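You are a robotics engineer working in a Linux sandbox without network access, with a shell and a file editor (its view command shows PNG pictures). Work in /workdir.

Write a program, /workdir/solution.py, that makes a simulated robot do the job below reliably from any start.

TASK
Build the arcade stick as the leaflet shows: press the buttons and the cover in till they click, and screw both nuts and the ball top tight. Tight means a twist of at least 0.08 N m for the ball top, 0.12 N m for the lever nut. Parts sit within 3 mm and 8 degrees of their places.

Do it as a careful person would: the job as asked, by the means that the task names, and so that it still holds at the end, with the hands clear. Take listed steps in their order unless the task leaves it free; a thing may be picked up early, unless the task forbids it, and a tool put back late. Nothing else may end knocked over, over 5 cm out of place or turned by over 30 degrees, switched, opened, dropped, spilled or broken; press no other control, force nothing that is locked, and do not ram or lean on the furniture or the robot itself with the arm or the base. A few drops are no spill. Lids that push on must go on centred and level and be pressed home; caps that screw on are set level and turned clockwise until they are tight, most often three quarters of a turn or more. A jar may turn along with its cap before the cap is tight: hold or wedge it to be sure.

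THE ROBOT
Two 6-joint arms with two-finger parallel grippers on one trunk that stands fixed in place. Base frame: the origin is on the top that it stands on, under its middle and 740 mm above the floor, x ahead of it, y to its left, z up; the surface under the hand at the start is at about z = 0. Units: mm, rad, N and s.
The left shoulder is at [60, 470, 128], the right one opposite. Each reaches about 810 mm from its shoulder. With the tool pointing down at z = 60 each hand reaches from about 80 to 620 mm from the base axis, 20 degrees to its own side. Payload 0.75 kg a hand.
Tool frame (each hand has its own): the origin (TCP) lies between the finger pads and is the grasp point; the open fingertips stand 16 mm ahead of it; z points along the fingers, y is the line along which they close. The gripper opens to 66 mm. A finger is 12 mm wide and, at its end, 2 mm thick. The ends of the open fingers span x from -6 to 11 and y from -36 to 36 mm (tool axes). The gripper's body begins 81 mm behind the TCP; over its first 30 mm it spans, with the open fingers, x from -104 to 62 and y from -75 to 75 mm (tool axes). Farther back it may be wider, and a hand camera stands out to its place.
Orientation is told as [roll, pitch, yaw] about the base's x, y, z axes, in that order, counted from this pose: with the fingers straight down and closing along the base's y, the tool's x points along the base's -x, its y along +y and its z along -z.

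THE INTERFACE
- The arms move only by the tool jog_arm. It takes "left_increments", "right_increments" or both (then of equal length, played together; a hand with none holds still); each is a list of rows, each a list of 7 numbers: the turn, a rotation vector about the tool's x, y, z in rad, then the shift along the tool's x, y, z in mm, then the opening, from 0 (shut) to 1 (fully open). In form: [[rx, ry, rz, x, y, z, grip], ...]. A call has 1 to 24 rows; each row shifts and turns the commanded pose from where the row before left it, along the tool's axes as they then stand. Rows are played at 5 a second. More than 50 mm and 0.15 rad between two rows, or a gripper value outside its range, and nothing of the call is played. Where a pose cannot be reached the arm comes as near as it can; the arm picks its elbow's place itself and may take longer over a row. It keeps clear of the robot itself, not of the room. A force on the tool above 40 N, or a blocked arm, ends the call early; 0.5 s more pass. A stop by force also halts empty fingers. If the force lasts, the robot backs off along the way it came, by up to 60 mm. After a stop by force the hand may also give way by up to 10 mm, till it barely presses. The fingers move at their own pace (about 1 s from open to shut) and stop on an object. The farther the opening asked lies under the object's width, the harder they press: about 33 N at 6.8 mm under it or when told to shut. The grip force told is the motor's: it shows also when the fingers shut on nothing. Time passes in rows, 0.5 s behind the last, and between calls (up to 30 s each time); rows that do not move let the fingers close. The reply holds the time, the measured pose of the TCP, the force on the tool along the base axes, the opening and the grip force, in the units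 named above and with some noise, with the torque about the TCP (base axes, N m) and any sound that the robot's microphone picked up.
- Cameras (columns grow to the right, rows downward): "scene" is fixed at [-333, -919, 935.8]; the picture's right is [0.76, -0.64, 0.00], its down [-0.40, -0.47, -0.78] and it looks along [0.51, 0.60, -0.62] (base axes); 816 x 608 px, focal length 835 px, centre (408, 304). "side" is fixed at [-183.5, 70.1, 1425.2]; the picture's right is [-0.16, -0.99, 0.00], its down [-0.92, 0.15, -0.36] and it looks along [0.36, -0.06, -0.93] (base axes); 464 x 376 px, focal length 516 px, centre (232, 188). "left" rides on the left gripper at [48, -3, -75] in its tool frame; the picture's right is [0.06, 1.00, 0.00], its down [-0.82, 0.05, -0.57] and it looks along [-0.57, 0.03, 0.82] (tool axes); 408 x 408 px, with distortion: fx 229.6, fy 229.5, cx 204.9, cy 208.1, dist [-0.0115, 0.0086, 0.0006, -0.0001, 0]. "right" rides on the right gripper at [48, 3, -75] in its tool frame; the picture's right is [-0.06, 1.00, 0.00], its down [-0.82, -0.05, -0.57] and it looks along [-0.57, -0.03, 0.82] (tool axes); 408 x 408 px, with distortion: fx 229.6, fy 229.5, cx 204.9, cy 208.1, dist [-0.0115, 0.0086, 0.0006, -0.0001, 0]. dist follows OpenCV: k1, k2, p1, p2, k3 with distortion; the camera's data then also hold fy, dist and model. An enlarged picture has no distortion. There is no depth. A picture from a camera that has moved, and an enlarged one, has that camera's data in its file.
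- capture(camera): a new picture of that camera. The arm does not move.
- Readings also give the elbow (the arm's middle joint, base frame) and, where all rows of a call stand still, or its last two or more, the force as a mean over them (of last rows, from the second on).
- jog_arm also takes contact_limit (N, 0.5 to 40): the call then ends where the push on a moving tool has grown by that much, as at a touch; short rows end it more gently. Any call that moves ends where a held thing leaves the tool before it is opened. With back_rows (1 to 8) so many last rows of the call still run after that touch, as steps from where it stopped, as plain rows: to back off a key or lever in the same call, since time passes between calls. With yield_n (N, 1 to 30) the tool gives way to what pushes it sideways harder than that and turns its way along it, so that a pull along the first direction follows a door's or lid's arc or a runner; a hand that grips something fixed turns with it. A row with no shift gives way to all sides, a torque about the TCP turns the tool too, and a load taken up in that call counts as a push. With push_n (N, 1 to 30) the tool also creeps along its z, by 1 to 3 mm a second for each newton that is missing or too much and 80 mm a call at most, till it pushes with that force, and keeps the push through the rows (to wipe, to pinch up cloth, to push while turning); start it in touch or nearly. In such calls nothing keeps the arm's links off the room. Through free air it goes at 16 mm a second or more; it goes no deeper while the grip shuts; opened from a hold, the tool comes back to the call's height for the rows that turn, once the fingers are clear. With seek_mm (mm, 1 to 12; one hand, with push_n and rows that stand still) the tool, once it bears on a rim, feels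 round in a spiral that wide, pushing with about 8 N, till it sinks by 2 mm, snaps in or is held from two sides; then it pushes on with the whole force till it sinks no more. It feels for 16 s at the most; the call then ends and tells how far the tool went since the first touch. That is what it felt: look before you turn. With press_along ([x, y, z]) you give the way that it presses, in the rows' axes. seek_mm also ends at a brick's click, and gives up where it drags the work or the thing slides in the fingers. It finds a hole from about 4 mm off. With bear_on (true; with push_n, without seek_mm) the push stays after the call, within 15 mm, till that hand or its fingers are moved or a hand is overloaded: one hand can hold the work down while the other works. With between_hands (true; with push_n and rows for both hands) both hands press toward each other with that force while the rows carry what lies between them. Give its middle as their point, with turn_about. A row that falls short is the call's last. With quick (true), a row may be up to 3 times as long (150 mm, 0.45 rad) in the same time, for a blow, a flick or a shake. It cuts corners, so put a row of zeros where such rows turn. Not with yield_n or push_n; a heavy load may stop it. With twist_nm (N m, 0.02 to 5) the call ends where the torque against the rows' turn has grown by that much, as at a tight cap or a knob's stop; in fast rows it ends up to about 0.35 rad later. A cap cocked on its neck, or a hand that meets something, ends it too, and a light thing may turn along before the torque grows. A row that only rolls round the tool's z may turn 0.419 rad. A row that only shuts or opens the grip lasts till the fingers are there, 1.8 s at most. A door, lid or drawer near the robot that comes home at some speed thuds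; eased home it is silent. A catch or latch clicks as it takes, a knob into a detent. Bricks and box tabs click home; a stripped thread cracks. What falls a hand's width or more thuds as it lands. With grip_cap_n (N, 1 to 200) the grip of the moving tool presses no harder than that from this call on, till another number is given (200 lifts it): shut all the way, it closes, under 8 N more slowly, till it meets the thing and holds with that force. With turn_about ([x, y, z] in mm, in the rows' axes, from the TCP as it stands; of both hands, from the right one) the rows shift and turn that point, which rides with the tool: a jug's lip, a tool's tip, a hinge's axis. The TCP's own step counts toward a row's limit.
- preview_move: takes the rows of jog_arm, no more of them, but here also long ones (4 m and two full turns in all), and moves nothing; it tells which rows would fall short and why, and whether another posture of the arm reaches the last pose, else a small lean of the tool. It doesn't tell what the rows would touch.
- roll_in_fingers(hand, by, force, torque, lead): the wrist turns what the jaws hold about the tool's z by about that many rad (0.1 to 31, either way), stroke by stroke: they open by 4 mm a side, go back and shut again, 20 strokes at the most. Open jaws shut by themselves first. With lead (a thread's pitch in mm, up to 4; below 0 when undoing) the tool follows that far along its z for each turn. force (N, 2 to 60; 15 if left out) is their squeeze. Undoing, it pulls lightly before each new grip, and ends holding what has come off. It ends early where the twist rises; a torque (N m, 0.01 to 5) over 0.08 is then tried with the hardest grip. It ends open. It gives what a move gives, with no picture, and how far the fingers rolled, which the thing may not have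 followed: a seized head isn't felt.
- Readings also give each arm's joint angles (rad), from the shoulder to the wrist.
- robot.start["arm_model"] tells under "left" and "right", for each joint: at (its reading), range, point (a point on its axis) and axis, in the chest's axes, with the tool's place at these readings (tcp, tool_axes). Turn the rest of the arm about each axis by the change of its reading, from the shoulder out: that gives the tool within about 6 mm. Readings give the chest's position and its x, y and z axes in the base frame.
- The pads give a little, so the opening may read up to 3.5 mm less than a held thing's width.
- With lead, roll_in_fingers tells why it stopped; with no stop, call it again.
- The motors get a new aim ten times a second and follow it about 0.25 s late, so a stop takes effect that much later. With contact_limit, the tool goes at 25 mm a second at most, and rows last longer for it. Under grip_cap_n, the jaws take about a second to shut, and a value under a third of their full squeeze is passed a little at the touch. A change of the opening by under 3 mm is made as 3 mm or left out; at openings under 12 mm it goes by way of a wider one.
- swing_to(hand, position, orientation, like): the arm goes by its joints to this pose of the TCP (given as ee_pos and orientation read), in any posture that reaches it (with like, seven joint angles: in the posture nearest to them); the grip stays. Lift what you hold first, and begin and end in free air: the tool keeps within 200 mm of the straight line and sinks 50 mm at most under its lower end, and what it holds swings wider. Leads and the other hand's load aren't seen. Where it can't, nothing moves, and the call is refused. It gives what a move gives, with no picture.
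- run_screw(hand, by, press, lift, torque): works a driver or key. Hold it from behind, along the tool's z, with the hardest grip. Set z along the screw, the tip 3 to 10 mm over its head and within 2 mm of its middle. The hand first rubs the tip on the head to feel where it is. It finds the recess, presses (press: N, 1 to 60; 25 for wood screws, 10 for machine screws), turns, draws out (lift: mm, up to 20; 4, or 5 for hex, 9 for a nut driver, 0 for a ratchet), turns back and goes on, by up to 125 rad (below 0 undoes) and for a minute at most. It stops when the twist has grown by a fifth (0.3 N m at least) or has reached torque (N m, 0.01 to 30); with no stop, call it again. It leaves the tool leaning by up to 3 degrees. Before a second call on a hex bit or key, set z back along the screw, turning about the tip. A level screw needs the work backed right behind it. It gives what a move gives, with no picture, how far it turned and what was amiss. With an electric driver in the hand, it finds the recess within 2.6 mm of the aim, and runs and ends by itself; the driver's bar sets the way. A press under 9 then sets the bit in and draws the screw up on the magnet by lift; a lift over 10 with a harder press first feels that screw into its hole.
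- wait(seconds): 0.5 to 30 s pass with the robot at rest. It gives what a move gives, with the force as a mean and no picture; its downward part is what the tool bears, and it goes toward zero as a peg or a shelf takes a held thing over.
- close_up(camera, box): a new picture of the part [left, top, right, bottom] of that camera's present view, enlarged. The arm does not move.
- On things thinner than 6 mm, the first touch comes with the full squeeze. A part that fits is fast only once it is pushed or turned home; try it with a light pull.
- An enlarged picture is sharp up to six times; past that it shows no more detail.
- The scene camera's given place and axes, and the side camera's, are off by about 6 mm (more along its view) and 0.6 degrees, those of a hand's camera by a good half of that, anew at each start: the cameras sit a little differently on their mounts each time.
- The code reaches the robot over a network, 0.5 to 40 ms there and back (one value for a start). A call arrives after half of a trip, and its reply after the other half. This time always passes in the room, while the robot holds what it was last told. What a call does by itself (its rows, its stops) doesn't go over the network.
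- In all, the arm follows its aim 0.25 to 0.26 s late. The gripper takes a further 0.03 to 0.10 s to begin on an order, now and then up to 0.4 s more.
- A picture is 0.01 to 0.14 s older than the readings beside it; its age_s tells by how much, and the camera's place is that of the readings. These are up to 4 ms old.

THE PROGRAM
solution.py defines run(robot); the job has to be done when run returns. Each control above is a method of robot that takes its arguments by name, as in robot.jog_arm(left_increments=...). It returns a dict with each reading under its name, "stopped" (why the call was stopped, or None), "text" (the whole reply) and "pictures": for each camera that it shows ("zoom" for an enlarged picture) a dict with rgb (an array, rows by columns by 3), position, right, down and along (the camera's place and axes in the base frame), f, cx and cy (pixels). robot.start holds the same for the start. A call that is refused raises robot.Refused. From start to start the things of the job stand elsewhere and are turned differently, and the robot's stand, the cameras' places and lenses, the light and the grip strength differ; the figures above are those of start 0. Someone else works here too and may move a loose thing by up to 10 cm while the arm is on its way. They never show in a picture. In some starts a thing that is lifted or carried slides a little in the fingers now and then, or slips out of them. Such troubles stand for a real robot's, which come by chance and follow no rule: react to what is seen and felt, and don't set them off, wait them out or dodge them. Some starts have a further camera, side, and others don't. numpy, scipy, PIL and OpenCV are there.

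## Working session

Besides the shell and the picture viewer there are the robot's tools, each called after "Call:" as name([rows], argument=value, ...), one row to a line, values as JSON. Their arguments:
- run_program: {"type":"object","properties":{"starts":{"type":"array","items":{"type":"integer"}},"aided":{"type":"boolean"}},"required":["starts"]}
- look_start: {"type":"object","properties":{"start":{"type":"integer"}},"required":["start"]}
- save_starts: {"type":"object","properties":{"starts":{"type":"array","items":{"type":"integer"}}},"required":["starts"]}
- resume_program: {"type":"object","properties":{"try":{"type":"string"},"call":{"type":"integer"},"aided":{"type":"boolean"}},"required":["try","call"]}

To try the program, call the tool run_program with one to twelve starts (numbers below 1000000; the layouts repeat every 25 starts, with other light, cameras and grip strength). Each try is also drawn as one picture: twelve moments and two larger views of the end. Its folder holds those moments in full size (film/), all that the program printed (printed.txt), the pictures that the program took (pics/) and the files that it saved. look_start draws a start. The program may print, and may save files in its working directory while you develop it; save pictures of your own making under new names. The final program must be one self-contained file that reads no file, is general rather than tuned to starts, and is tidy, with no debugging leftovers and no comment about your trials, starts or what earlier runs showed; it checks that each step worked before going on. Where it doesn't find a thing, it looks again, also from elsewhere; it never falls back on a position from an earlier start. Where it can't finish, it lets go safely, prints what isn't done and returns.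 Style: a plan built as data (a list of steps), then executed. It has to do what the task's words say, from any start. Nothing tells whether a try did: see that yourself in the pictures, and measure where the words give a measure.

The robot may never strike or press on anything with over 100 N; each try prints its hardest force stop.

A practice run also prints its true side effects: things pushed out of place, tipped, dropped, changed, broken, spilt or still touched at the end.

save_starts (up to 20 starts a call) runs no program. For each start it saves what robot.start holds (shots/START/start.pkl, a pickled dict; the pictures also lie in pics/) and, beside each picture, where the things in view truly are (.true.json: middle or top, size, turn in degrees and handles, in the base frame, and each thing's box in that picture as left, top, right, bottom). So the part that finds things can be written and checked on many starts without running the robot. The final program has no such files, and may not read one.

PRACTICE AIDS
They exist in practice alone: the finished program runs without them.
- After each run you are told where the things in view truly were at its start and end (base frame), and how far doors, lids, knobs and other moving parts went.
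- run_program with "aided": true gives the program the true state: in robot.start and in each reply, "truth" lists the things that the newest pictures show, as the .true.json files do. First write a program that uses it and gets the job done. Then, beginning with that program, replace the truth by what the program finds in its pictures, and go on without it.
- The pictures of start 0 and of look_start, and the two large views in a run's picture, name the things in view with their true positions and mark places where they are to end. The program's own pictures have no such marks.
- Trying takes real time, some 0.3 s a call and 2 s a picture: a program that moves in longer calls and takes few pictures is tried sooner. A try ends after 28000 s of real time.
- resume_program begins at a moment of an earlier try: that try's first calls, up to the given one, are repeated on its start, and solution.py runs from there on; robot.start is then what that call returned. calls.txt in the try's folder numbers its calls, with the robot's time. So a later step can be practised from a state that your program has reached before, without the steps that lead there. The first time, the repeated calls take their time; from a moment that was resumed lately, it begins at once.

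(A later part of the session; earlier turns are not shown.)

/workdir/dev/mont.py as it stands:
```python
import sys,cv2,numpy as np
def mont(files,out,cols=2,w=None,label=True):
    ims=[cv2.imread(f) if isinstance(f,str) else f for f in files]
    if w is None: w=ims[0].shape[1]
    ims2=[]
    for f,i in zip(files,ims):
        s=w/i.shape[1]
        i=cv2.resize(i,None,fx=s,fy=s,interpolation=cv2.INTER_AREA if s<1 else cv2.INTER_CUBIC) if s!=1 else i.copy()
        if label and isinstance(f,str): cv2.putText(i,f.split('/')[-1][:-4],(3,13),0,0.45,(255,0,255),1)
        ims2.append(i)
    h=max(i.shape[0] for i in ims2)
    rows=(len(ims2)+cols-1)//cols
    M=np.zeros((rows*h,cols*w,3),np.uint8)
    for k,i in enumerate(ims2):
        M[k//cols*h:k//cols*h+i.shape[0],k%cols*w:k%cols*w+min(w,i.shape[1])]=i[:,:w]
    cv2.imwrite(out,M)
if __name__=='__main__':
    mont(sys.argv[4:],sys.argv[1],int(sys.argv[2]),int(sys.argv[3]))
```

View /workdir/v/a.png

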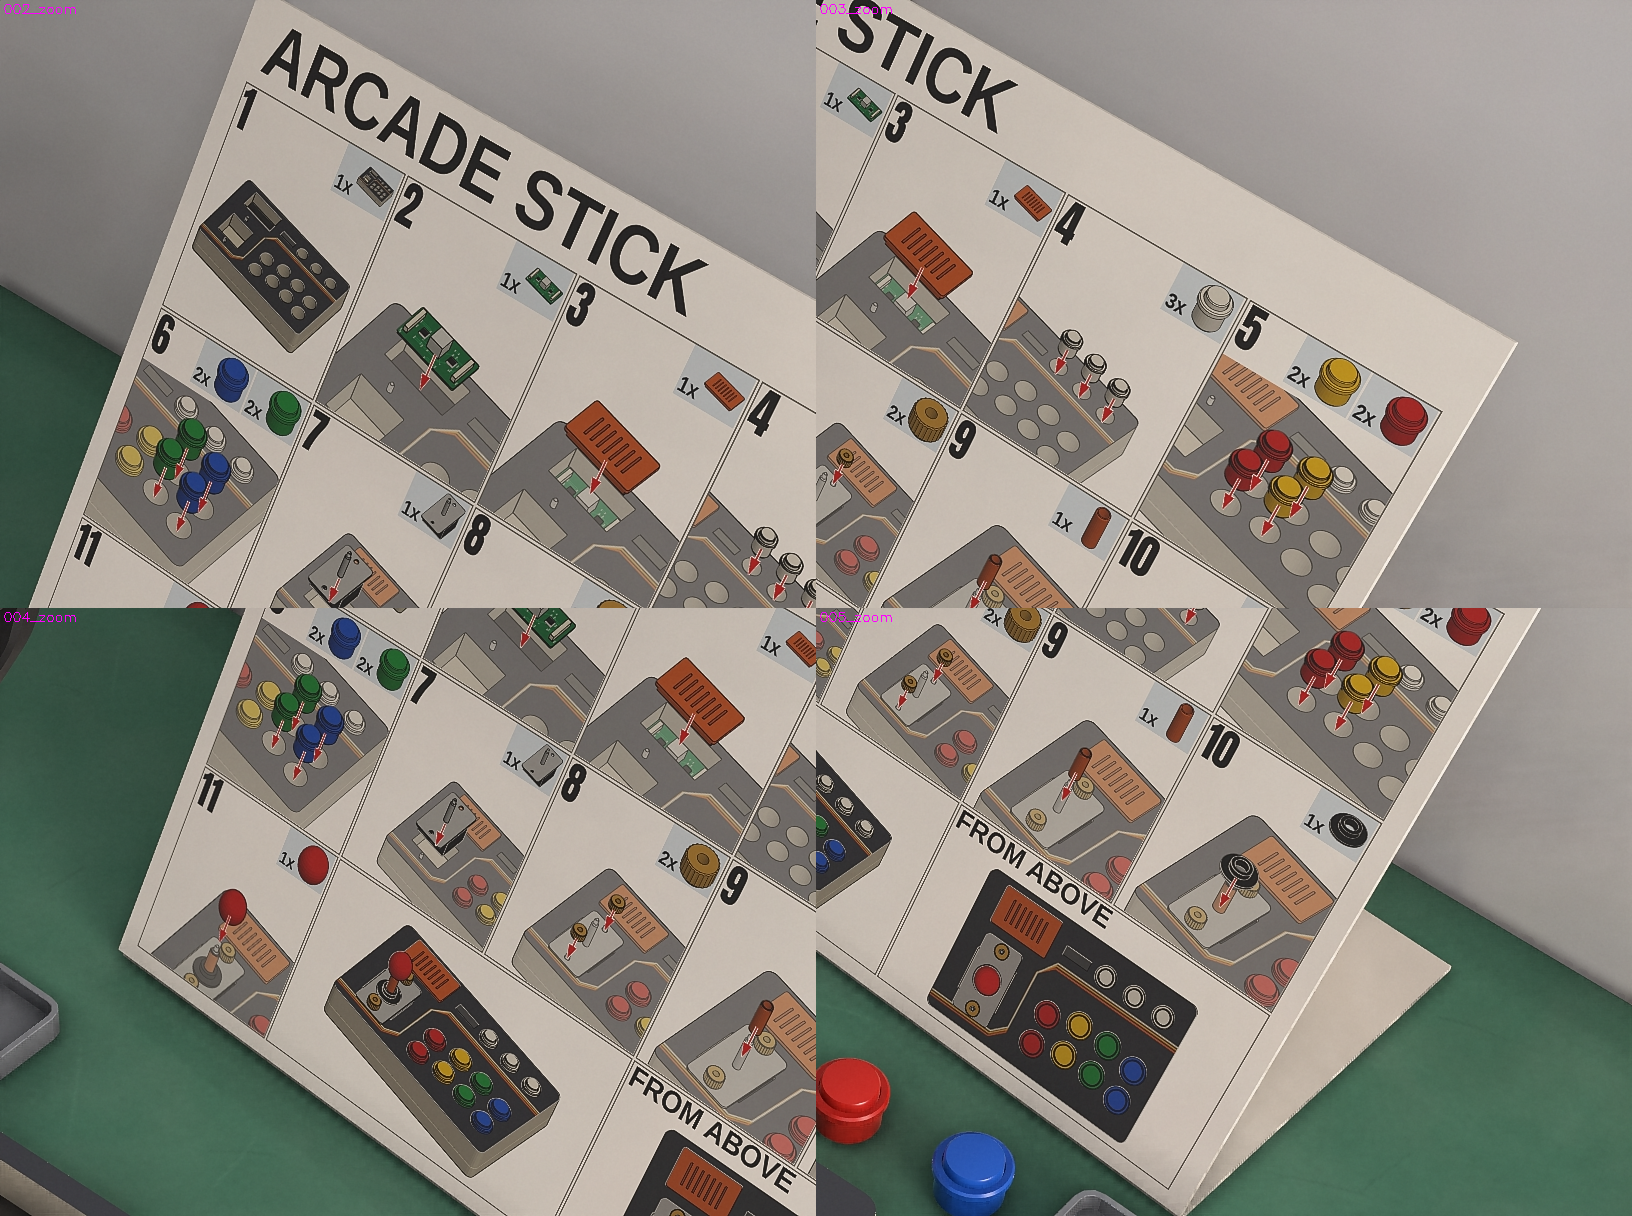

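View /workdir/v/b.png

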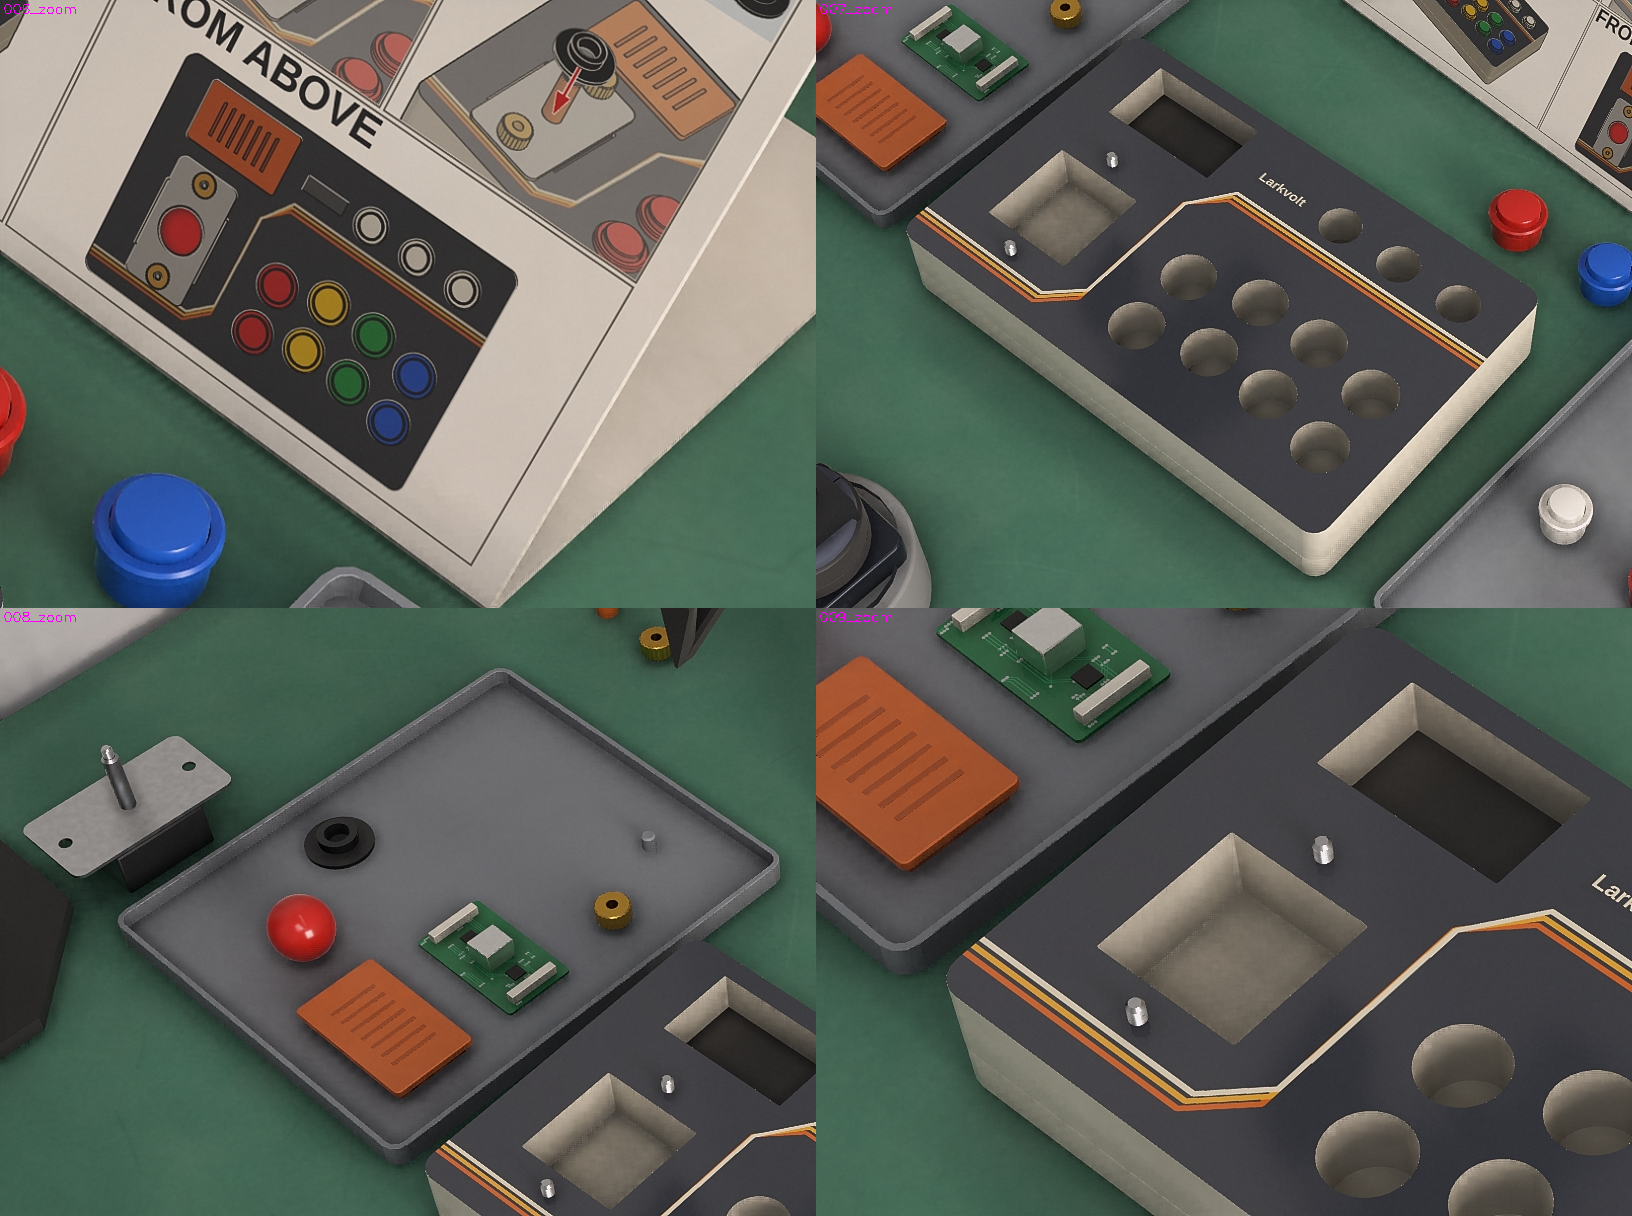

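View /workdir/v/c.png

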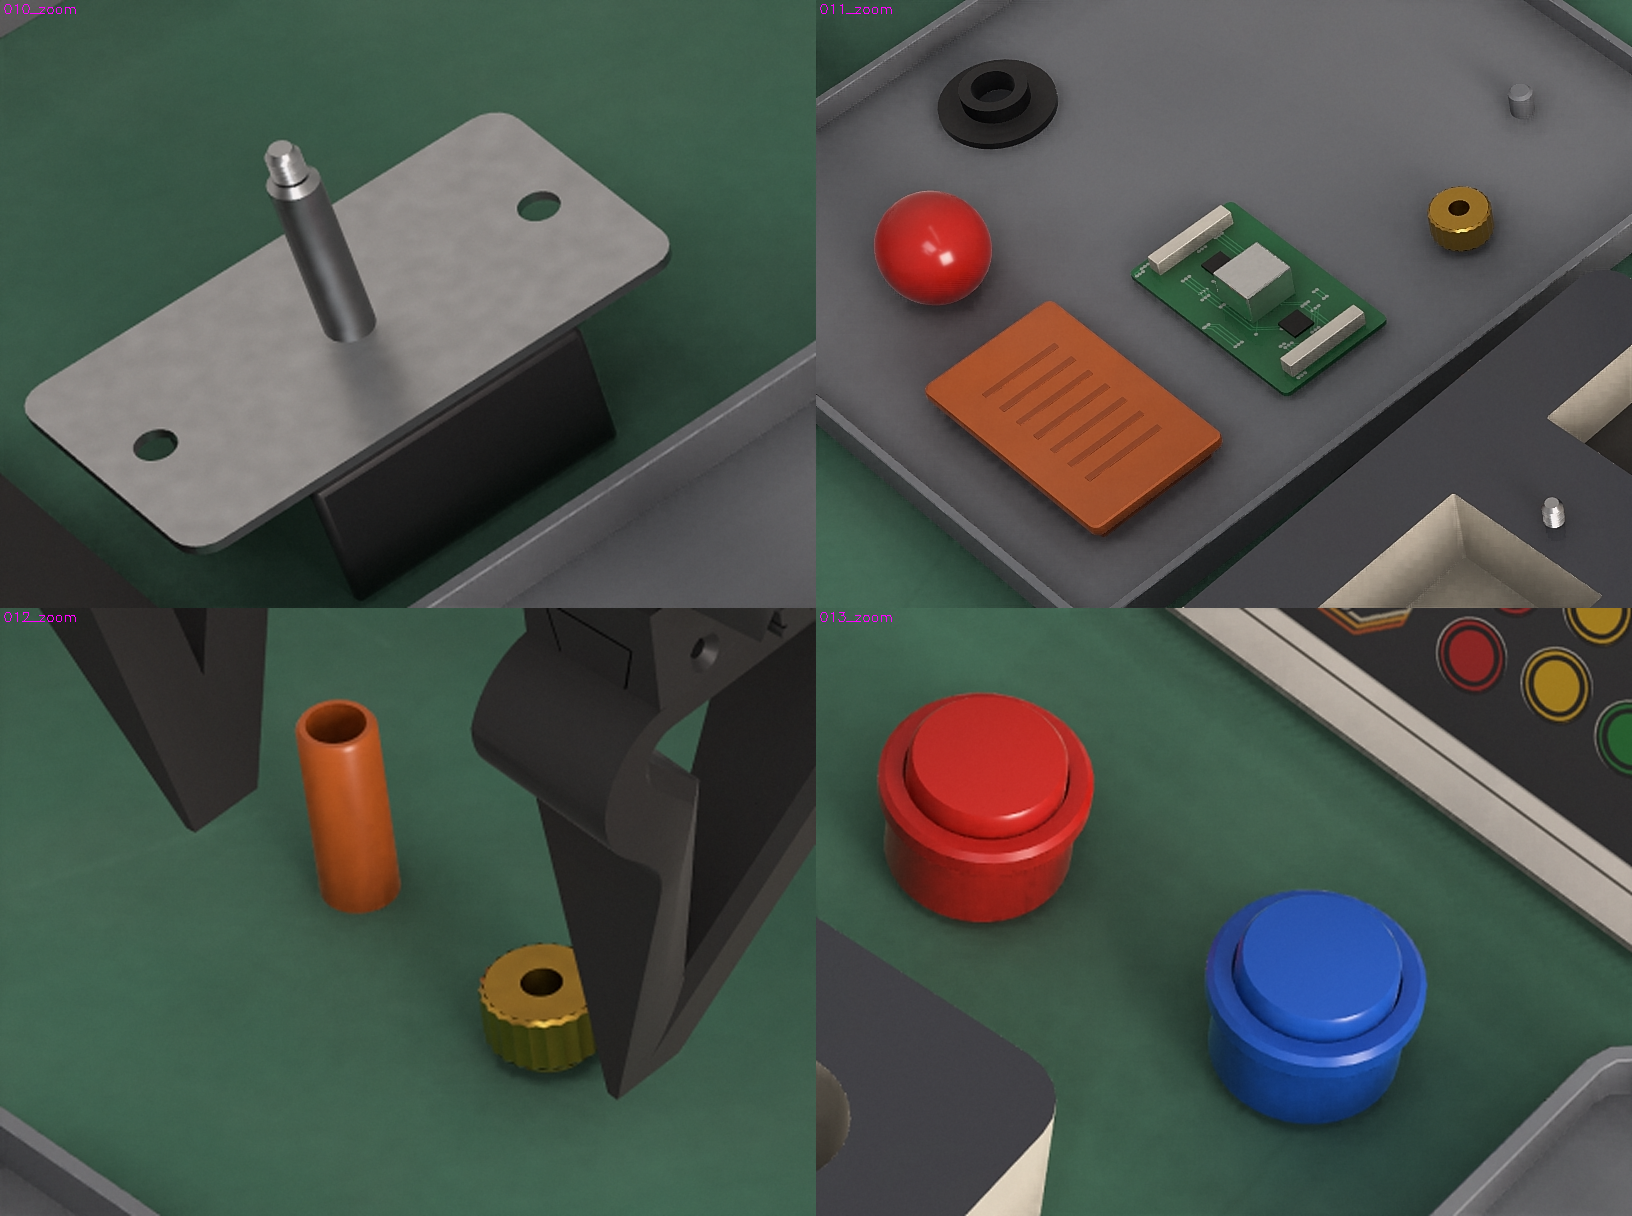

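```bash
cd /workdir
python3 - <<'EOF'
import cv2,numpy as np,pickle,sys
sys.path.insert(0,'dev')
from mont import mont
ims=[]
for i in range(25):
    im=cv2.imread(f'shots/{i}/pics/000_side.png')
    ims.append(im)
mont(ims[:12],'v/a.png',4,464)
mont(ims[12:24],'v/b.png',4,464)
ims=[cv2.imread(f'shots/{i}/pics/000_left.png') for i in range(12)]
mont(ims,'v/c.png',4,408)
EOF
cat > solution.py <<'EOF'
import numpy as np, time
from scipy.spatial.transform import Rotation as Rot
def run(robot):
    t=time.time()
    r=robot.jog_arm(left_increments=[[0,0,0,0,0,0,1]]*2)
    print(r['text'], list(r['pictures']) if 'pictures' in r else None, time.time()-t, r.keys())
    def go(rows,**k):
        t=time.time()
        r=robot.jog_arm(left_increments=rows,**k)
        print(r['clock'],r['left_ee_pos'],r['left_orientation'],r['left_force'],r['left_joint angles'],r['stopped'],round(time.time()-t,2))
        return r
    Z=[0,0,0,0,0,0,1]
    go([Z]*2)
    go([[0,0,0,25,0,0,1]]*4)
    go([Z]*2)
    go([[0,0,0,0,0,25,1]]*4)
    go([Z]*2)
    for d in ([1,0,0],[-1,0,0],[0,1,0],[0,-1,0],[0,0,-1],[0,0,1]):
        print(d)
        for k in range(8):
            go([[0,0,0,*d,1]])
    r=robot.preview_move(left_increments=[[0,0,0,0,0,-500,1]])
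    print(r['text'])
    r=robot.wait(seconds=1)
    print(r['text'])
    r=robot.close_up(camera='left',box=[100,100,300,300])
    print(r['text'],r.keys(), {k:v for k,v in r['pictures']['zoom'].items() if k!='rgb'}, r['pictures']['zoom']['rgb'].shape)
    r=robot.capture(camera='left')
    print(r['text'],r.keys())
EOF
```

```text
(no output)
```

Call:
run_program(starts=[0])

```text
start 0: the program ran to its end; ended at 42 s after 58 calls; force stops 0; side effects: none; picture: runs/004_start0/film.png
truly, at the start (base frame, mm): arcade stick case middle [252.0, -15.0, 29.0], turned -89.0 degrees; lever unit middle [278.0, 341.0, 39.0], turned -19.0 degrees; shaft sleeve middle [131.0, 324.0, 16.0], turned 77.0 degrees; dust disc middle [397.0, 357.0, 9.0], turned 13.0 degrees; encoder board middle [589.0, 285.0, 7.0], turned 24.0 degrees; large push button middle [284.0, -310.0, 17.0], turned -90.0 degrees; large push button middle [424.0, 29.0, 13.0], turned -159.0 degrees; large push button middle [233.0, -511.0, 13.0], turned -64.0 degrees; large push button middle [442.0, -487.0, 13.0], turned -73.0 degrees; large push button middle [270.0, -382.0, 17.0], turned -151.0 degrees; large push button middle [346.0, -310.0, 17.0], turned -90.0 degrees; large push button middle [411.0, -180.0, 13.0], turned -135.0 degrees; large push button middle [423.0, -329.0, 17.0], turned 91.0 degrees; small push button middle [124.0, -200.0, 13.0], turned 149.0 degrees; small push button middle [284.0, -248.0, 17.0], turned -90.0 degrees; small push button middle [211.0, -312.0, 17.0], turned -130.0 degrees
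truly, at the end (base frame, mm): arcade stick case middle [252.0, -15.0, 29.0], turned -89.0 degrees; lever unit middle [278.0, 341.0, 39.0], turned -19.0 degrees; shaft sleeve middle [131.0, 324.0, 16.0], turned 77.0 degrees; dust disc middle [397.0, 357.0, 9.0], turned 13.0 degrees; encoder board middle [589.0, 285.0, 7.0], turned 24.0 degrees; large push button middle [284.0, -310.0, 17.0], turned -90.0 degrees; large push button middle [424.0, 29.0, 13.0], turned -159.0 degrees; large push button middle [233.0, -511.0, 13.0], turned -64.0 degrees; large push button middle [442.0, -487.0, 13.0], turned -73.0 degrees; large push button middle [270.0, -382.0, 17.0], turned -151.0 degrees; large push button middle [346.0, -310.0, 17.0], turned -90.0 degrees; large push button middle [411.0, -180.0, 13.0], turned -135.0 degrees; large push button middle [423.0, -329.0, 17.0], turned 91.0 degrees; small push button middle [124.0, -200.0, 13.0], turned 149.0 degrees; small push button middle [284.0, -248.0, 17.0], turned -90.0 degrees; small push button middle [211.0, -312.0, 17.0], turned -130.0 degrees
 0.0, 1.508, 0.0, 1.365, 1.126] None 0.6
34.8 [244.6, 79.5, 135.9] [0.012, 0.004, -0.002] [-2.1, 3.1, -1.3] [1.129, 0.284, 0.0, 1.501, 0.0, 1.37, 1.126] None 0.48
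[0, 0, 1]
35.5 [244.6, 79.5, 136.3] [0.012, 0.004, -0.002] [-1.5, 3.3, -1.4] [1.129, 0.284, 0.0, 1.499, 0.0, 1.372, 1.126] None 0.5
36.2 [244.7, 79.4, 136.4] [0.012, 0.004, -0.002] [-1.8, 2.1, -1.4] [1.129, 0.284, 0.0, 1.499, 0.0, 1.372, 1.126] None 0.59
37.0 [245.0, 79.3, 136.4] [0.01, 0.004, -0.002] [-0.5, 2.7, 0.0] [1.129, 0.284, 0.0, 1.497, 0.0, 1.37, 1.126] None 0.59
37.7 [245.2, 78.8, 136.4] [0.009, 0.002, -0.002] [0.5, 0.0, 1.1] [1.129, 0.284, 0.0, 1.497, 0.0, 1.368, 1.127] None 0.56
38.4 [245.4, 78.3, 136.5] [0.007, 0.002, -0.002] [0.5, 0.2, 1.5] [1.129, 0.284, 0.0, 1.497, 0.0, 1.367, 1.127] None 0.6
39.1 [245.5, 77.5, 136.3] [0.004, 0.0, -0.001] [1.1, -2.0, 1.4] [1.129, 0.284, 0.0, 1.497, 0.0, 1.363, 1.127] None 0.57
39.8 [245.7, 77.2, 136.0] [0.002, -0.001, -0.001] [0.5, -0.8, 2.0] [1.129, 0.284, 0.0, 1.499, 0.0, 1.36, 1.127] None 0.72
40.5 [245.6, 77.9, 134.3] [0.004, 0.0, -0.001] [0.7, -1.4, 2.0] [1.129, 0.284, 0.0, 1.504, 0.0, 1.354, 1.127] None 0.51
left hand would fall short: row 1 (row 1: joint 5 at its end (1 is at the shoulder); short by 290.0 mm and 0.0 rad; no clear posture reaches the last pose from here)
clock: 42.0
left_ee_pos: [245.5, 78.1, 133.9]
left_orientation: [0.004, 0.0, -0.001]
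left_force: [0.5, -1.2, 1.4]
left_mean force: [0.99, -1.24, 1.25]
left_wrist_torque: [0.05, 0.06, -0.01]
left_width: 66.1
left_finger_force: 0.0
left_joint angles: [1.129, 0.284, 0.0, 1.506, -0.002, 1.354, 1.127]
left_elbow: [119.9, 342.0, 399.1]
right_ee_pos: [356.1, -219.6, 230.9]
right_orientation: [-0.007, 0.012, 0.0]
right_force: [0.0, 0.0, -0.7]
right_mean force: [-0.12, 0.06, 0.01]
right_wrist_torque: [0.0, 0.01, 0.03]
right_width: 66.1
right_finger_force: 0.1
right_joint angles: [0.7, 0.105, 0.0, 1.431, 0.003, 1.62, 0.7]
right_elbow: [129.0, -412.0, 420.1]
chest position: [-0.0, 0.1, 127.8]
chest axes: [[1.0, 0.0, 0.0], [0.0, 1.0, 0.0], [0.0, 0.0, 1.0]]
2.03 times; it has an f, cx and cy of its own dict_keys(['stopped', 'text', '2.03 times; it has an f, cx and cy of its own', 'pictures']) {'position': array([197.5,  74.7, 209.2]), 'right': array([-0.0579,  0.9983,  0.0058]), 'down': array([0.8169, 0.044 , 0.5752]), 'along': array([ 0.5739,  0.0381, -0.8181]), 'f': 466.7, 'cx': 213.9, 'cy': 220.7, 'age_s': 0.113} (408, 408, 3)
taken dict_keys(['stopped', 'text', 'taken', 'pictures'])
```

View /workdir/v/c.png

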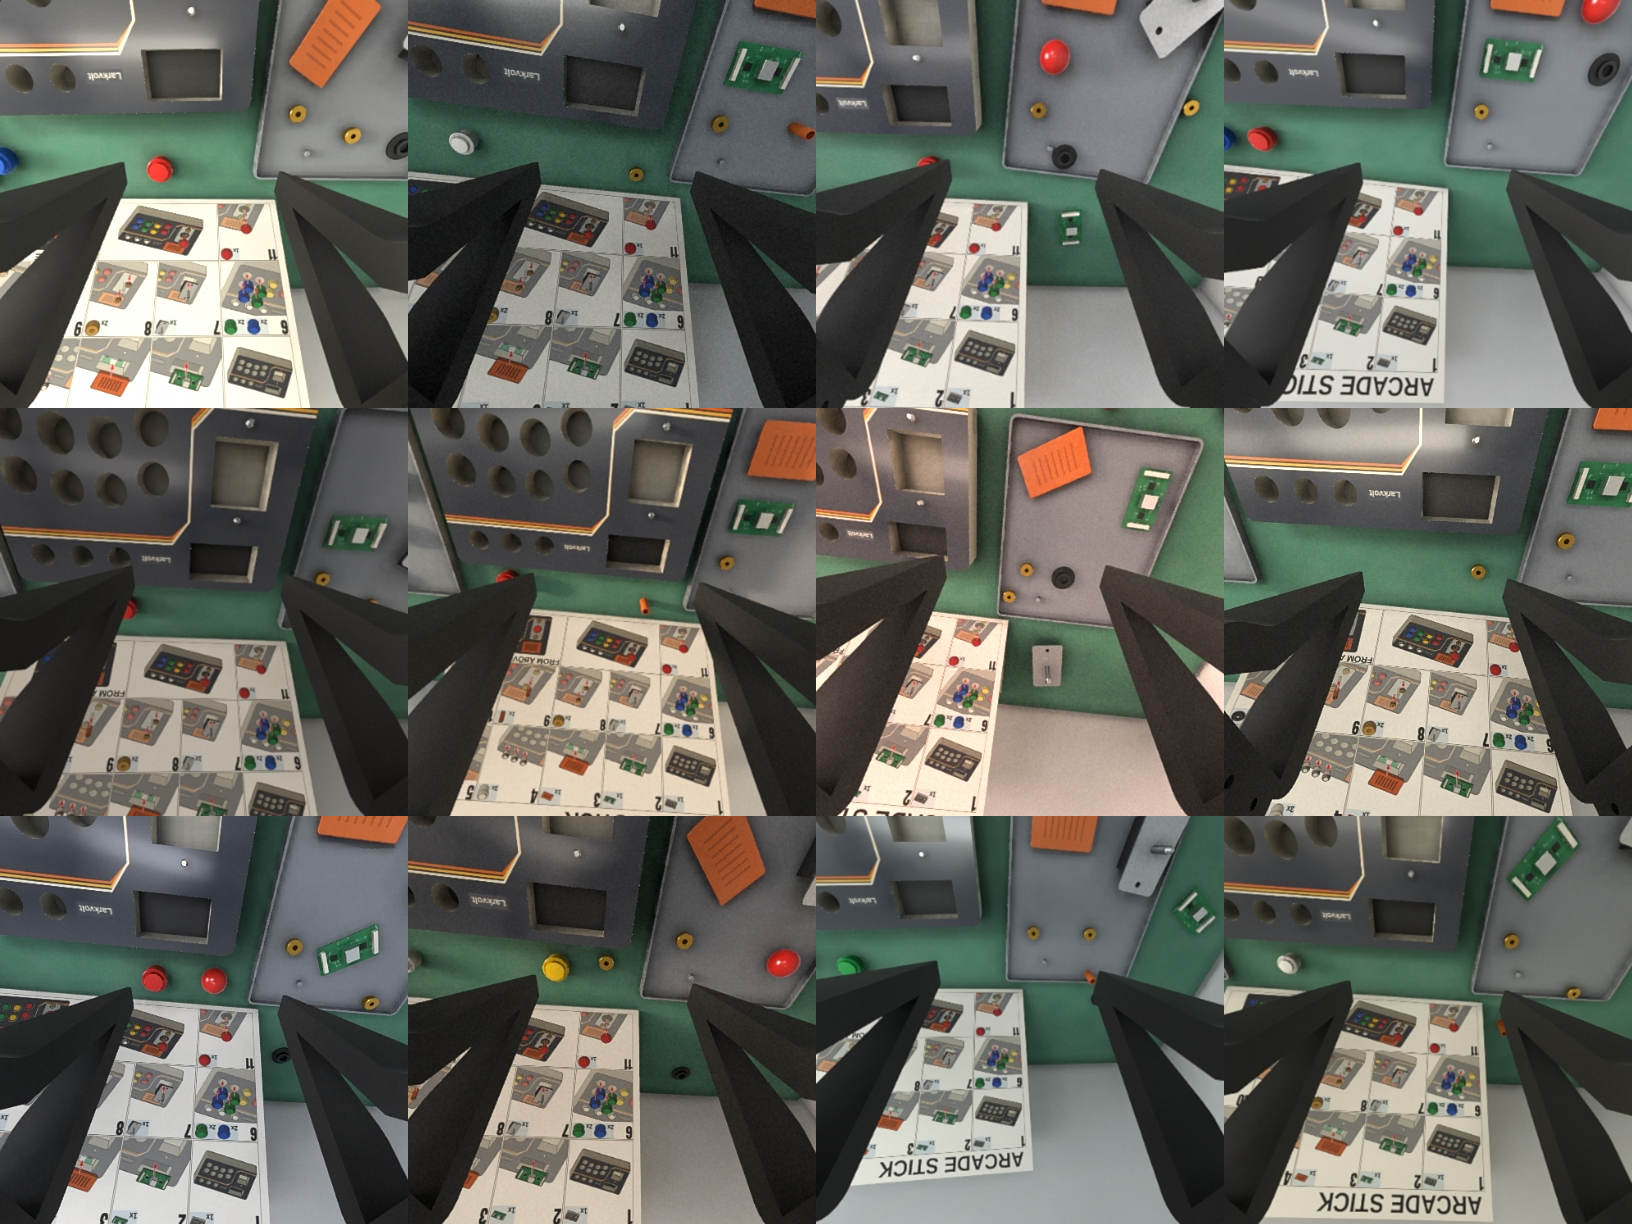

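```bash
cd /workdir; sed -n '1p;20,90p' runs/004_start0/printed.txt | cut -c1-170 | head -70; ls runs/004_start0/pics
```

```text
clock: 1.0
left joints allow a turn about the tool's z of: [3.84, -2.094]
chest position: [-0.0, 0.1, 127.8]
chest axes: [[1.0, 0.0, 0.0], [0.0, 1.0, 0.0], [0.0, 0.0, 1.0]] [] 0.6048133373260498 dict_keys(['stopped', 'text', 'clock', 'left_ee_pos', 'left_orientation', 'left_forc
1.9 [346.0, 76.7, 229.2] [0.009, 0.007, -0.001] [1.9, -2.7, 2.3] [0.942, 0.501, 0.0, 0.846, 0.002, 1.806, 0.939] None 0.54
3.2 [248.4, 75.8, 220.4] [0.024, 0.012, -0.002] [2.8, -5.1, 2.2] [1.124, 0.291, 0.0, 1.204, 0.002, 1.672, 1.122] None 0.79
4.1 [247.5, 76.1, 220.3] [0.026, 0.012, -0.002] [3.5, -5.4, 1.4] [1.126, 0.29, 0.0, 1.21, 0.002, 1.672, 1.122] None 0.54
5.4 [244.0, 77.3, 134.5] [0.005, 0.003, -0.002] [1.6, -2.6, 1.9] [1.133, 0.286, 0.0, 1.501, 0.002, 1.361, 1.129] None 0.8
6.3 [243.9, 77.7, 133.7] [0.007, 0.003, -0.002] [1.1, -2.7, 1.7] [1.133, 0.286, 0.0, 1.504, 0.002, 1.358, 1.129] None 0.75
[1, 0, 0]
7.0 [243.8, 77.8, 133.6] [0.007, 0.003, -0.002] [0.9, -2.4, 1.3] [1.133, 0.286, 0.0, 1.504, 0.002, 1.358, 1.129] None 0.44
7.8 [243.5, 78.0, 132.3] [0.007, 0.003, -0.002] [1.9, -2.8, 0.9] [1.133, 0.286, 0.0, 1.508, 0.002, 1.354, 1.129] None 0.44
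8.5 [242.8, 77.5, 132.3] [0.007, 0.003, -0.004] [0.9, -2.5, 1.3] [1.134, 0.286, 0.0, 1.508, 0.002, 1.354, 1.131] None 0.46
9.2 [241.3, 77.6, 131.2] [0.009, 0.005, -0.004] [1.7, -2.4, 0.8] [1.138, 0.286, 0.0, 1.513, 0.002, 1.353, 1.134] None 0.46
9.9 [241.1, 77.8, 130.8] [0.009, 0.005, -0.004] [1.7, -3.6, 1.7] [1.138, 0.286, 0.0, 1.515, 0.002, 1.351, 1.134] None 0.48
10.6 [240.6, 78.5, 129.1] [0.01, 0.005, -0.004] [2.5, -3.4, 0.3] [1.138, 0.286, 0.0, 1.52, 0.002, 1.347, 1.134] None 0.49
11.3 [239.8, 78.3, 129.1] [0.012, 0.005, -0.004] [1.3, -2.0, -0.9] [1.14, 0.286, 0.0, 1.52, 0.002, 1.347, 1.136] None 0.65
12.0 [238.7, 78.3, 128.7] [0.012, 0.007, -0.002] [2.1, -4.6, 0.1] [1.143, 0.286, 0.0, 1.522, 0.002, 1.347, 1.14] None 0.46
[-1, 0, 0]
12.7 [238.7, 78.4, 128.6] [0.012, 0.007, -0.003] [1.5, -3.2, 1.4] [1.143, 0.286, 0.0, 1.522, 0.002, 1.347, 1.14] None 0.48
13.5 [238.7, 78.5, 128.6] [0.012, 0.007, -0.003] [0.7, -1.0, -0.2] [1.143, 0.286, 0.0, 1.524, 0.002, 1.347, 1.14] None 0.47
14.2 [238.7, 78.5, 128.7] [0.012, 0.007, -0.002] [0.1, 0.5, -0.8] [1.143, 0.286, 0.0, 1.524, 0.002, 1.347, 1.14] None 0.45
14.9 [239.9, 79.0, 128.7] [0.012, 0.005, -0.002] [-0.6, 2.4, -1.0] [1.14, 0.286, 0.0, 1.522, 0.002, 1.347, 1.138] None 0.49
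15.6 [240.2, 78.9, 128.9] [0.012, 0.005, -0.002] [-1.3, 2.8, -1.7] [1.14, 0.286, 0.0, 1.522, 0.002, 1.347, 1.136] None 0.49
16.3 [241.1, 79.2, 129.0] [0.01, 0.005, -0.002] [-0.7, 1.4, -1.1] [1.136, 0.286, 0.0, 1.522, 0.002, 1.347, 1.134] None 0.49
17.0 [242.2, 79.4, 129.1] [0.01, 0.005, -0.002] [-1.1, 1.6, -1.6] [1.134, 0.286, 0.0, 1.52, 0.002, 1.347, 1.131] None 0.68
17.7 [243.0, 79.7, 129.4] [0.01, 0.005, -0.002] [-1.4, 2.3, -0.4] [1.133, 0.286, 0.0, 1.52, 0.002, 1.347, 1.129] None 0.47
[0, 1, 0]
18.4 [243.1, 79.6, 129.5] [0.01, 0.005, -0.002] [-0.5, 1.9, -1.4] [1.133, 0.286, 0.0, 1.52, 0.002, 1.347, 1.129] None 0.46
19.1 [243.3, 79.6, 129.6] [0.009, 0.005, -0.002] [0.4, -0.9, -0.9] [1.131, 0.286, 0.0, 1.52, 0.002, 1.347, 1.129] None 0.47
19.9 [243.4, 79.7, 129.6] [0.009, 0.005, -0.002] [1.1, -0.9, 0.8] [1.131, 0.286, 0.0, 1.52, 0.002, 1.347, 1.129] None 0.43
20.6 [244.0, 80.5, 129.2] [0.01, 0.005, -0.002] [0.8, -4.2, 0.4] [1.129, 0.286, 0.0, 1.522, 0.002, 1.347, 1.127] None 0.41
21.3 [244.4, 81.0, 128.7] [0.01, 0.005, -0.002] [1.3, -3.8, 0.5] [1.127, 0.284, 0.0, 1.524, 0.0, 1.346, 1.126] None 0.41
22.0 [244.3, 82.3, 127.3] [0.016, 0.007, -0.002] [2.1, -4.2, 1.5] [1.127, 0.284, 0.0, 1.529, 0.002, 1.344, 1.124] None 0.42
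22.7 [244.6, 82.6, 127.3] [0.016, 0.007, 0.0] [0.8, -2.4, 0.8] [1.126, 0.284, 0.0, 1.529, 0.0, 1.344, 1.124] None 0.61
23.4 [244.9, 84.7, 125.3] [0.021, 0.009, 0.0] [1.9, -4.3, 0.9] [1.124, 0.284, 0.0, 1.536, 0.0, 1.344, 1.124] None 0.47
[0, -1, 0]
24.1 [245.0, 84.8, 125.3] [0.021, 0.009, 0.0] [0.8, -2.6, 0.2] [1.124, 0.284, 0.0, 1.536, 0.0, 1.344, 1.122] None 0.46
24.9 [245.0, 84.9, 125.4] [0.021, 0.009, 0.0] [-0.7, 0.1, -1.0] [1.124, 0.284, 0.0, 1.536, 0.0, 1.344, 1.122] None 0.45
25.6 [245.1, 84.8, 125.5] [0.021, 0.009, 0.0] [-0.1, 0.8, -1.3] [1.124, 0.284, 0.0, 1.536, 0.0, 1.344, 1.122] None 0.44
26.3 [245.3, 83.6, 127.0] [0.017, 0.007, 0.0] [-1.6, 2.7, -1.8] [1.124, 0.284, 0.0, 1.531, 0.0, 1.346, 1.122] None 0.44
27.0 [245.8, 83.1, 128.3] [0.016, 0.007, 0.0] [-1.3, 3.2, -1.3] [1.124, 0.284, 0.0, 1.527, 0.0, 1.347, 1.122] None 0.45
27.7 [244.9, 82.3, 128.5] [0.014, 0.005, -0.002] [-1.3, 2.0, -1.5] [1.126, 0.284, 0.0, 1.525, 0.0, 1.347, 1.124] None 0.45
28.4 [244.7, 81.9, 128.9] [0.014, 0.005, -0.002] [-1.4, 3.6, -1.6] [1.127, 0.284, 0.0, 1.525, 0.0, 1.347, 1.124] None 0.57
29.1 [245.1, 80.4, 130.7] [0.007, 0.002, -0.002] [-1.8, 4.6, -1.1] [1.127, 0.284, 0.0, 1.518, 0.0, 1.347, 1.126] None 0.41
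[0, 0, -1]
29.8 [244.9, 80.5, 130.9] [0.009, 0.004, -0.002] [-0.7, 3.3, -1.6] [1.127, 0.284, 0.0, 1.517, 0.0, 1.349, 1.126] None 0.41
30.5 [245.3, 80.0, 132.3] [0.009, 0.004, -0.002] [-2.1, 3.7, -1.8] [1.127, 0.284, 0.0, 1.513, 0.0, 1.354, 1.126] None 0.4
31.3 [244.8, 80.4, 132.4] [0.012, 0.003, -0.002] [-1.1, 3.2, -2.6] [1.129, 0.284, 0.0, 1.511, 0.0, 1.358, 1.126] None 0.42
32.0 [244.6, 79.8, 133.0] [0.011, 0.003, -0.002] [-1.7, 1.6, -1.4] [1.129, 0.284, 0.0, 1.51, 0.0, 1.36, 1.126] None 0.44
32.7 [244.4, 80.3, 133.2] [0.014, 0.005, -0.002] [-1.4, 2.0, -1.4] [1.129, 0.284, 0.0, 1.51, 0.0, 1.363, 1.126] None 0.47
33.4 [244.3, 80.3, 133.4] [0.014, 0.005, -0.002] [-2.0, 2.8, -2.7] [1.129, 0.284, 0.0, 1.508, 0.0, 1.363, 1.126] None 0.44
34.1 [244.4, 80.3, 133.8] [0.014, 0.005, -0.002] [-1.9, 2.4, -1.6] [1.129, 0.284, 0.0, 1.508, 0.0, 1.365, 1.126] None 0.6
34.8 [244.6, 79.5, 135.9] [0.012, 0.004, -0.002] [-2.1, 3.1, -1.3] [1.129, 0.284, 0.0, 1.501, 0.0, 1.37, 1.126] None 0.48
[0, 0, 1]
35.5 [244.6, 79.5, 136.3] [0.012, 0.004, -0.002] [-1.5, 3.3, -1.4] [1.129, 0.284, 0.0, 1.499, 0.0, 1.372, 1.126] None 0.5
36.2 [244.7, 79.4, 136.4] [0.012, 0.004, -0.002] [-1.8, 2.1, -1.4] [1.129, 0.284, 0.0, 1.499, 0.0, 1.372, 1.126] None 0.59
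37.0 [245.0, 79.3, 136.4] [0.01, 0.004, -0.002] [-0.5, 2.7, 0.0] [1.129, 0.284, 0.0, 1.497, 0.0, 1.37, 1.126] None 0.59
37.7 [245.2, 78.8, 136.4] [0.009, 0.002, -0.002] [0.5, 0.0, 1.1] [1.129, 0.284, 0.0, 1.497, 0.0, 1.368, 1.127] None 0.56
38.4 [245.4, 78.3, 136.5] [0.007, 0.002, -0.002] [0.5, 0.2, 1.5] [1.129, 0.284, 0.0, 1.497, 0.0, 1.367, 1.127] None 0.6
39.1 [245.5, 77.5, 136.3] [0.004, 0.0, -0.001] [1.1, -2.0, 1.4] [1.129, 0.284, 0.0, 1.497, 0.0, 1.363, 1.127] None 0.57
39.8 [245.7, 77.2, 136.0] [0.002, -0.001, -0.001] [0.5, -0.8, 2.0] [1.129, 0.284, 0.0, 1.499, 0.0, 1.36, 1.127] None 0.72
40.5 [245.6, 77.9, 134.3] [0.004, 0.0, -0.001] [0.7, -1.4, 2.0] [1.129, 0.284, 0.0, 1.504, 0.0, 1.354, 1.127] None 0.51
left hand would fall short: row 1 (row 1: joint 5 at its end (1 is at the shoulder); short by 290.0 mm and 0.0 rad; no clear posture reaches the last pose from here)
clock: 42.0
left_ee_pos: [245.5, 78.1, 133.9]
left_orientation: [0.004, 0.0, -0.001]
left_force: [0.5, -1.2, 1.4]
left_mean force: [0.99, -1.24, 1.25]
left_wrist_torque: [0.05, 0.06, -0.01]
000_left.json
000_left.png
000_right.json
000_right.png
000_scene.json
000_scene.png
000_side.json
000_side.png
064_zoom.json
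064_zoom.png
065_left.json
065_left.png
```

```bash
cd /workdir; cat > dev/kin0.py <<'EOF'
import numpy as np, time, pickle
from scipy.spatial.transform import Rotation as Rot
DOWN=np.diag([-1.,1,-1])
LIVE=[0,1,3,4,5,6]
def rot(v): 
    v=np.asarray(v,float); a=np.linalg.norm(v)
    if a<1e-12: return np.eye(3)
    k=v/a; K=np.array([[0,-k[2],k[1]],[k[2],0,-k[0]],[-k[1],k[0],0]])
    return np.eye(3)+np.sin(a)*K+(1-np.cos(a))*K@K
def logr(R): return Rot.from_matrix(R).as_rotvec()
def pose(R,p):
    T=np.eye(4); T[:3,:3]=R; T[:3,3]=p; return T
def inv(T): return pose(T[:3,:3].T,-T[:3,:3].T@T[:3,3])
def ortho(R):
    u,_,v=np.linalg.svd(R); return u@v
def ori(rpy): return Rot.from_euler('xyz',rpy).as_matrix()@DOWN
def rpy(R): return Rot.from_matrix(R@DOWN).as_euler('xyz')
def down(p,yaw=0,pitch=0,roll=0): return pose(rot([0,0,yaw])@rot([0,pitch,0])@rot([roll,0,0])@DOWN,p)
class Kin:
    def __init__(s,start,side):
        m=start['arm_model'][side]; c=np.array([0,0,128.])
        s.at=np.array(m['at'])[LIVE]; s.rng=np.array(m['range'])[LIVE]
        s.pt=np.array(m['point'])[LIVE]+c; s.ax=np.array(m['axis'])[LIVE]; s.ax/=np.linalg.norm(s.ax,axis=1)[:,None]
        s.T0=pose(ortho(np.array(m['tool_axes']).T),np.array(m['tcp'])+c)
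    def chain(s,q):
        T=np.eye(4); P=[];A=[]
        for i in range(6):
            P.append(T[:3,:3]@s.pt[i]+T[:3,3]); A.append(T[:3,:3]@s.ax[i])
            R=rot(s.ax[i]*(q[i]-s.at[i])); T=T@pose(R,s.pt[i]-R@s.pt[i])
        return T@s.T0,np.array(P),np.array(A)
    def fk(s,q): return s.chain(q)[0]
    def jac(s,q):
        T,P,A=s.chain(q); return T,np.vstack([np.cross(A,T[:3,3]-P).T,A.T])
    def ik(s,G,q):
        q=np.array(q,float)
        for _ in range(60):
            T,J=s.jac(q); e=np.r_[G[:3,3]-T[:3,3],logr(G[:3,:3]@T[:3,:3].T)]
            W=np.array([1,1,1,200,200,200.])
            if np.linalg.norm(e*W)<1e-3: break
            J=J*W[:,None]; d=np.linalg.solve(J.T@J+1*np.eye(6),J.T@(e*W))
            q+=d*min(1,0.3/np.abs(d).max())
        return q
class Arm:
    def __init__(s,robot,side,log):
        s.robot=robot; s.side=side; s.kin=Kin(robot.start,side); s.log=log; s.grip=1.
        s.note(robot.start); s.cmd=s.T.copy(); s.qc=s.q.copy()
    def note(s,r):
        s.r=r; s.T=pose(ori(r[s.side+'_orientation']),r[s.side+'_ee_pos'])
        s.qr=np.array(r[s.side+'_joint angles'])[LIVE]; s.q=s.kin.ik(s.T,s.qr)
    def rec(s,kind,**k):
        s.log.append(dict(kind=kind,side=s.side,r={a:b for a,b in s.r.items() if a not in('text','pictures','arm_model','truth')},cmd=s.cmd.copy(),qc=s.qc.copy(),q=s.q.copy(),**k))
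    def swing(s,G):
        r=s.robot.swing_to(hand=s.side,position=G[:3,3].tolist(),orientation=rpy(G[:3,:3]).tolist(),like=s.r[s.side+'_joint angles'])
        s.note(r); s.cmd=G.copy(); s.qc=s.kin.ik(G,s.q); s.rec('swing'); return r
    def play(s,poses,**k):
        rows=[]
        for G in poses:
            D=inv(s.cmd)@G; rows.append([*map(float,logr(D[:3,:3])),*map(float,D[:3,3]),float(s.grip)]); s.cmd=G.copy(); s.qc=s.kin.ik(G,s.qc)
        for i in range(0,len(rows),24):
            r=s.robot.jog_arm(**{s.side+'_increments':rows[i:i+24]},**k)
        s.note(r); s.rec('jog')
        if r['stopped']: print('stopped',r['stopped'])
        return r
    def line(s,G,step=30,rstep=0.12,rest=1,**k):
        A=s.cmd; w=logr(G[:3,:3]@A[:3,:3].T); d=G[:3,3]-A[:3,3]
        n=int(max(1,np.ceil(np.linalg.norm(d)/step),np.ceil(np.linalg.norm(w)/rstep)))
        return s.play([pose(rot(w*t)@A[:3,:3],A[:3,3]+d*t) for t in np.arange(1,n+1)/n]+[G]*rest,**k)
    def shot(s,box=None):
        r=s.robot.capture(camera=s.side) if box is None else s.robot.close_up(camera=s.side,box=box)
        p=list(r['pictures'].values())[0]; s.rec('pic',pic=p); return p
EOF
cat > dev/e1.py <<'EOF'
def run(robot):
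    log=[]
    L=Arm(robot,'left',log); R=Arm(robot,'right',log)
    np.set_printoptions(precision=4,suppress=True,linewidth=150)
    t=time.time()
    r=L.swing(down([300,300,220],0)); print(r['text'],time.time()-t)
    r=R.swing(down([300,-300,220],0)); print(r['clock'],R.T[:3,3])
    r=R.swing(down([300,-300,222],0)); print(r['clock'],R.T[:3,3])
    r=robot.capture(camera='scene')
    p=r['pictures']['scene']
    def proj(p,X):
        d=np.array(X)-p['position']; z=d@p['along']; return np.array([d@p['right']/z*p['f']+p['cx'],d@p['down']/z*p['f']+p['cy']])
    for c,rad in (([275,-15,58],170),([275,70,58],80),([275,-15,58],80),([275,-100,58],80)):
        u=proj(p,c); k=rad*p['f']/np.linalg.norm(np.array(c)-p['position'])
        z=robot.close_up(camera='scene',box=[int(u[0]-k),int(u[1]-k*.74),int(u[0]+k),int(u[1]+k*.74)])
    # joint hysteresis
    R.line(down([280,-100,200],0))
    q0=R.qc.copy()
    for j in range(6):
        for a in [0.06,0.05,0.04,0.035,0.03,0.025,0.02,0.015,0.01,0,-0.02,-0.04,-0.03,-0.02,-0.015,-0.01,-0.005,0.0,0.01,0.02,0]:
            q=q0.copy(); q[j]+=a
            R.play([R.kin.fk(q)]*2)
            print(j,a,R.q-q0,R.r['right_force'],R.r['right_wrist_torque'])
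    pickle.dump(log,open('log.pkl','wb'))
EOF
cat dev/kin0.py dev/e1.py > solution.py
```

```text
(no output)
```

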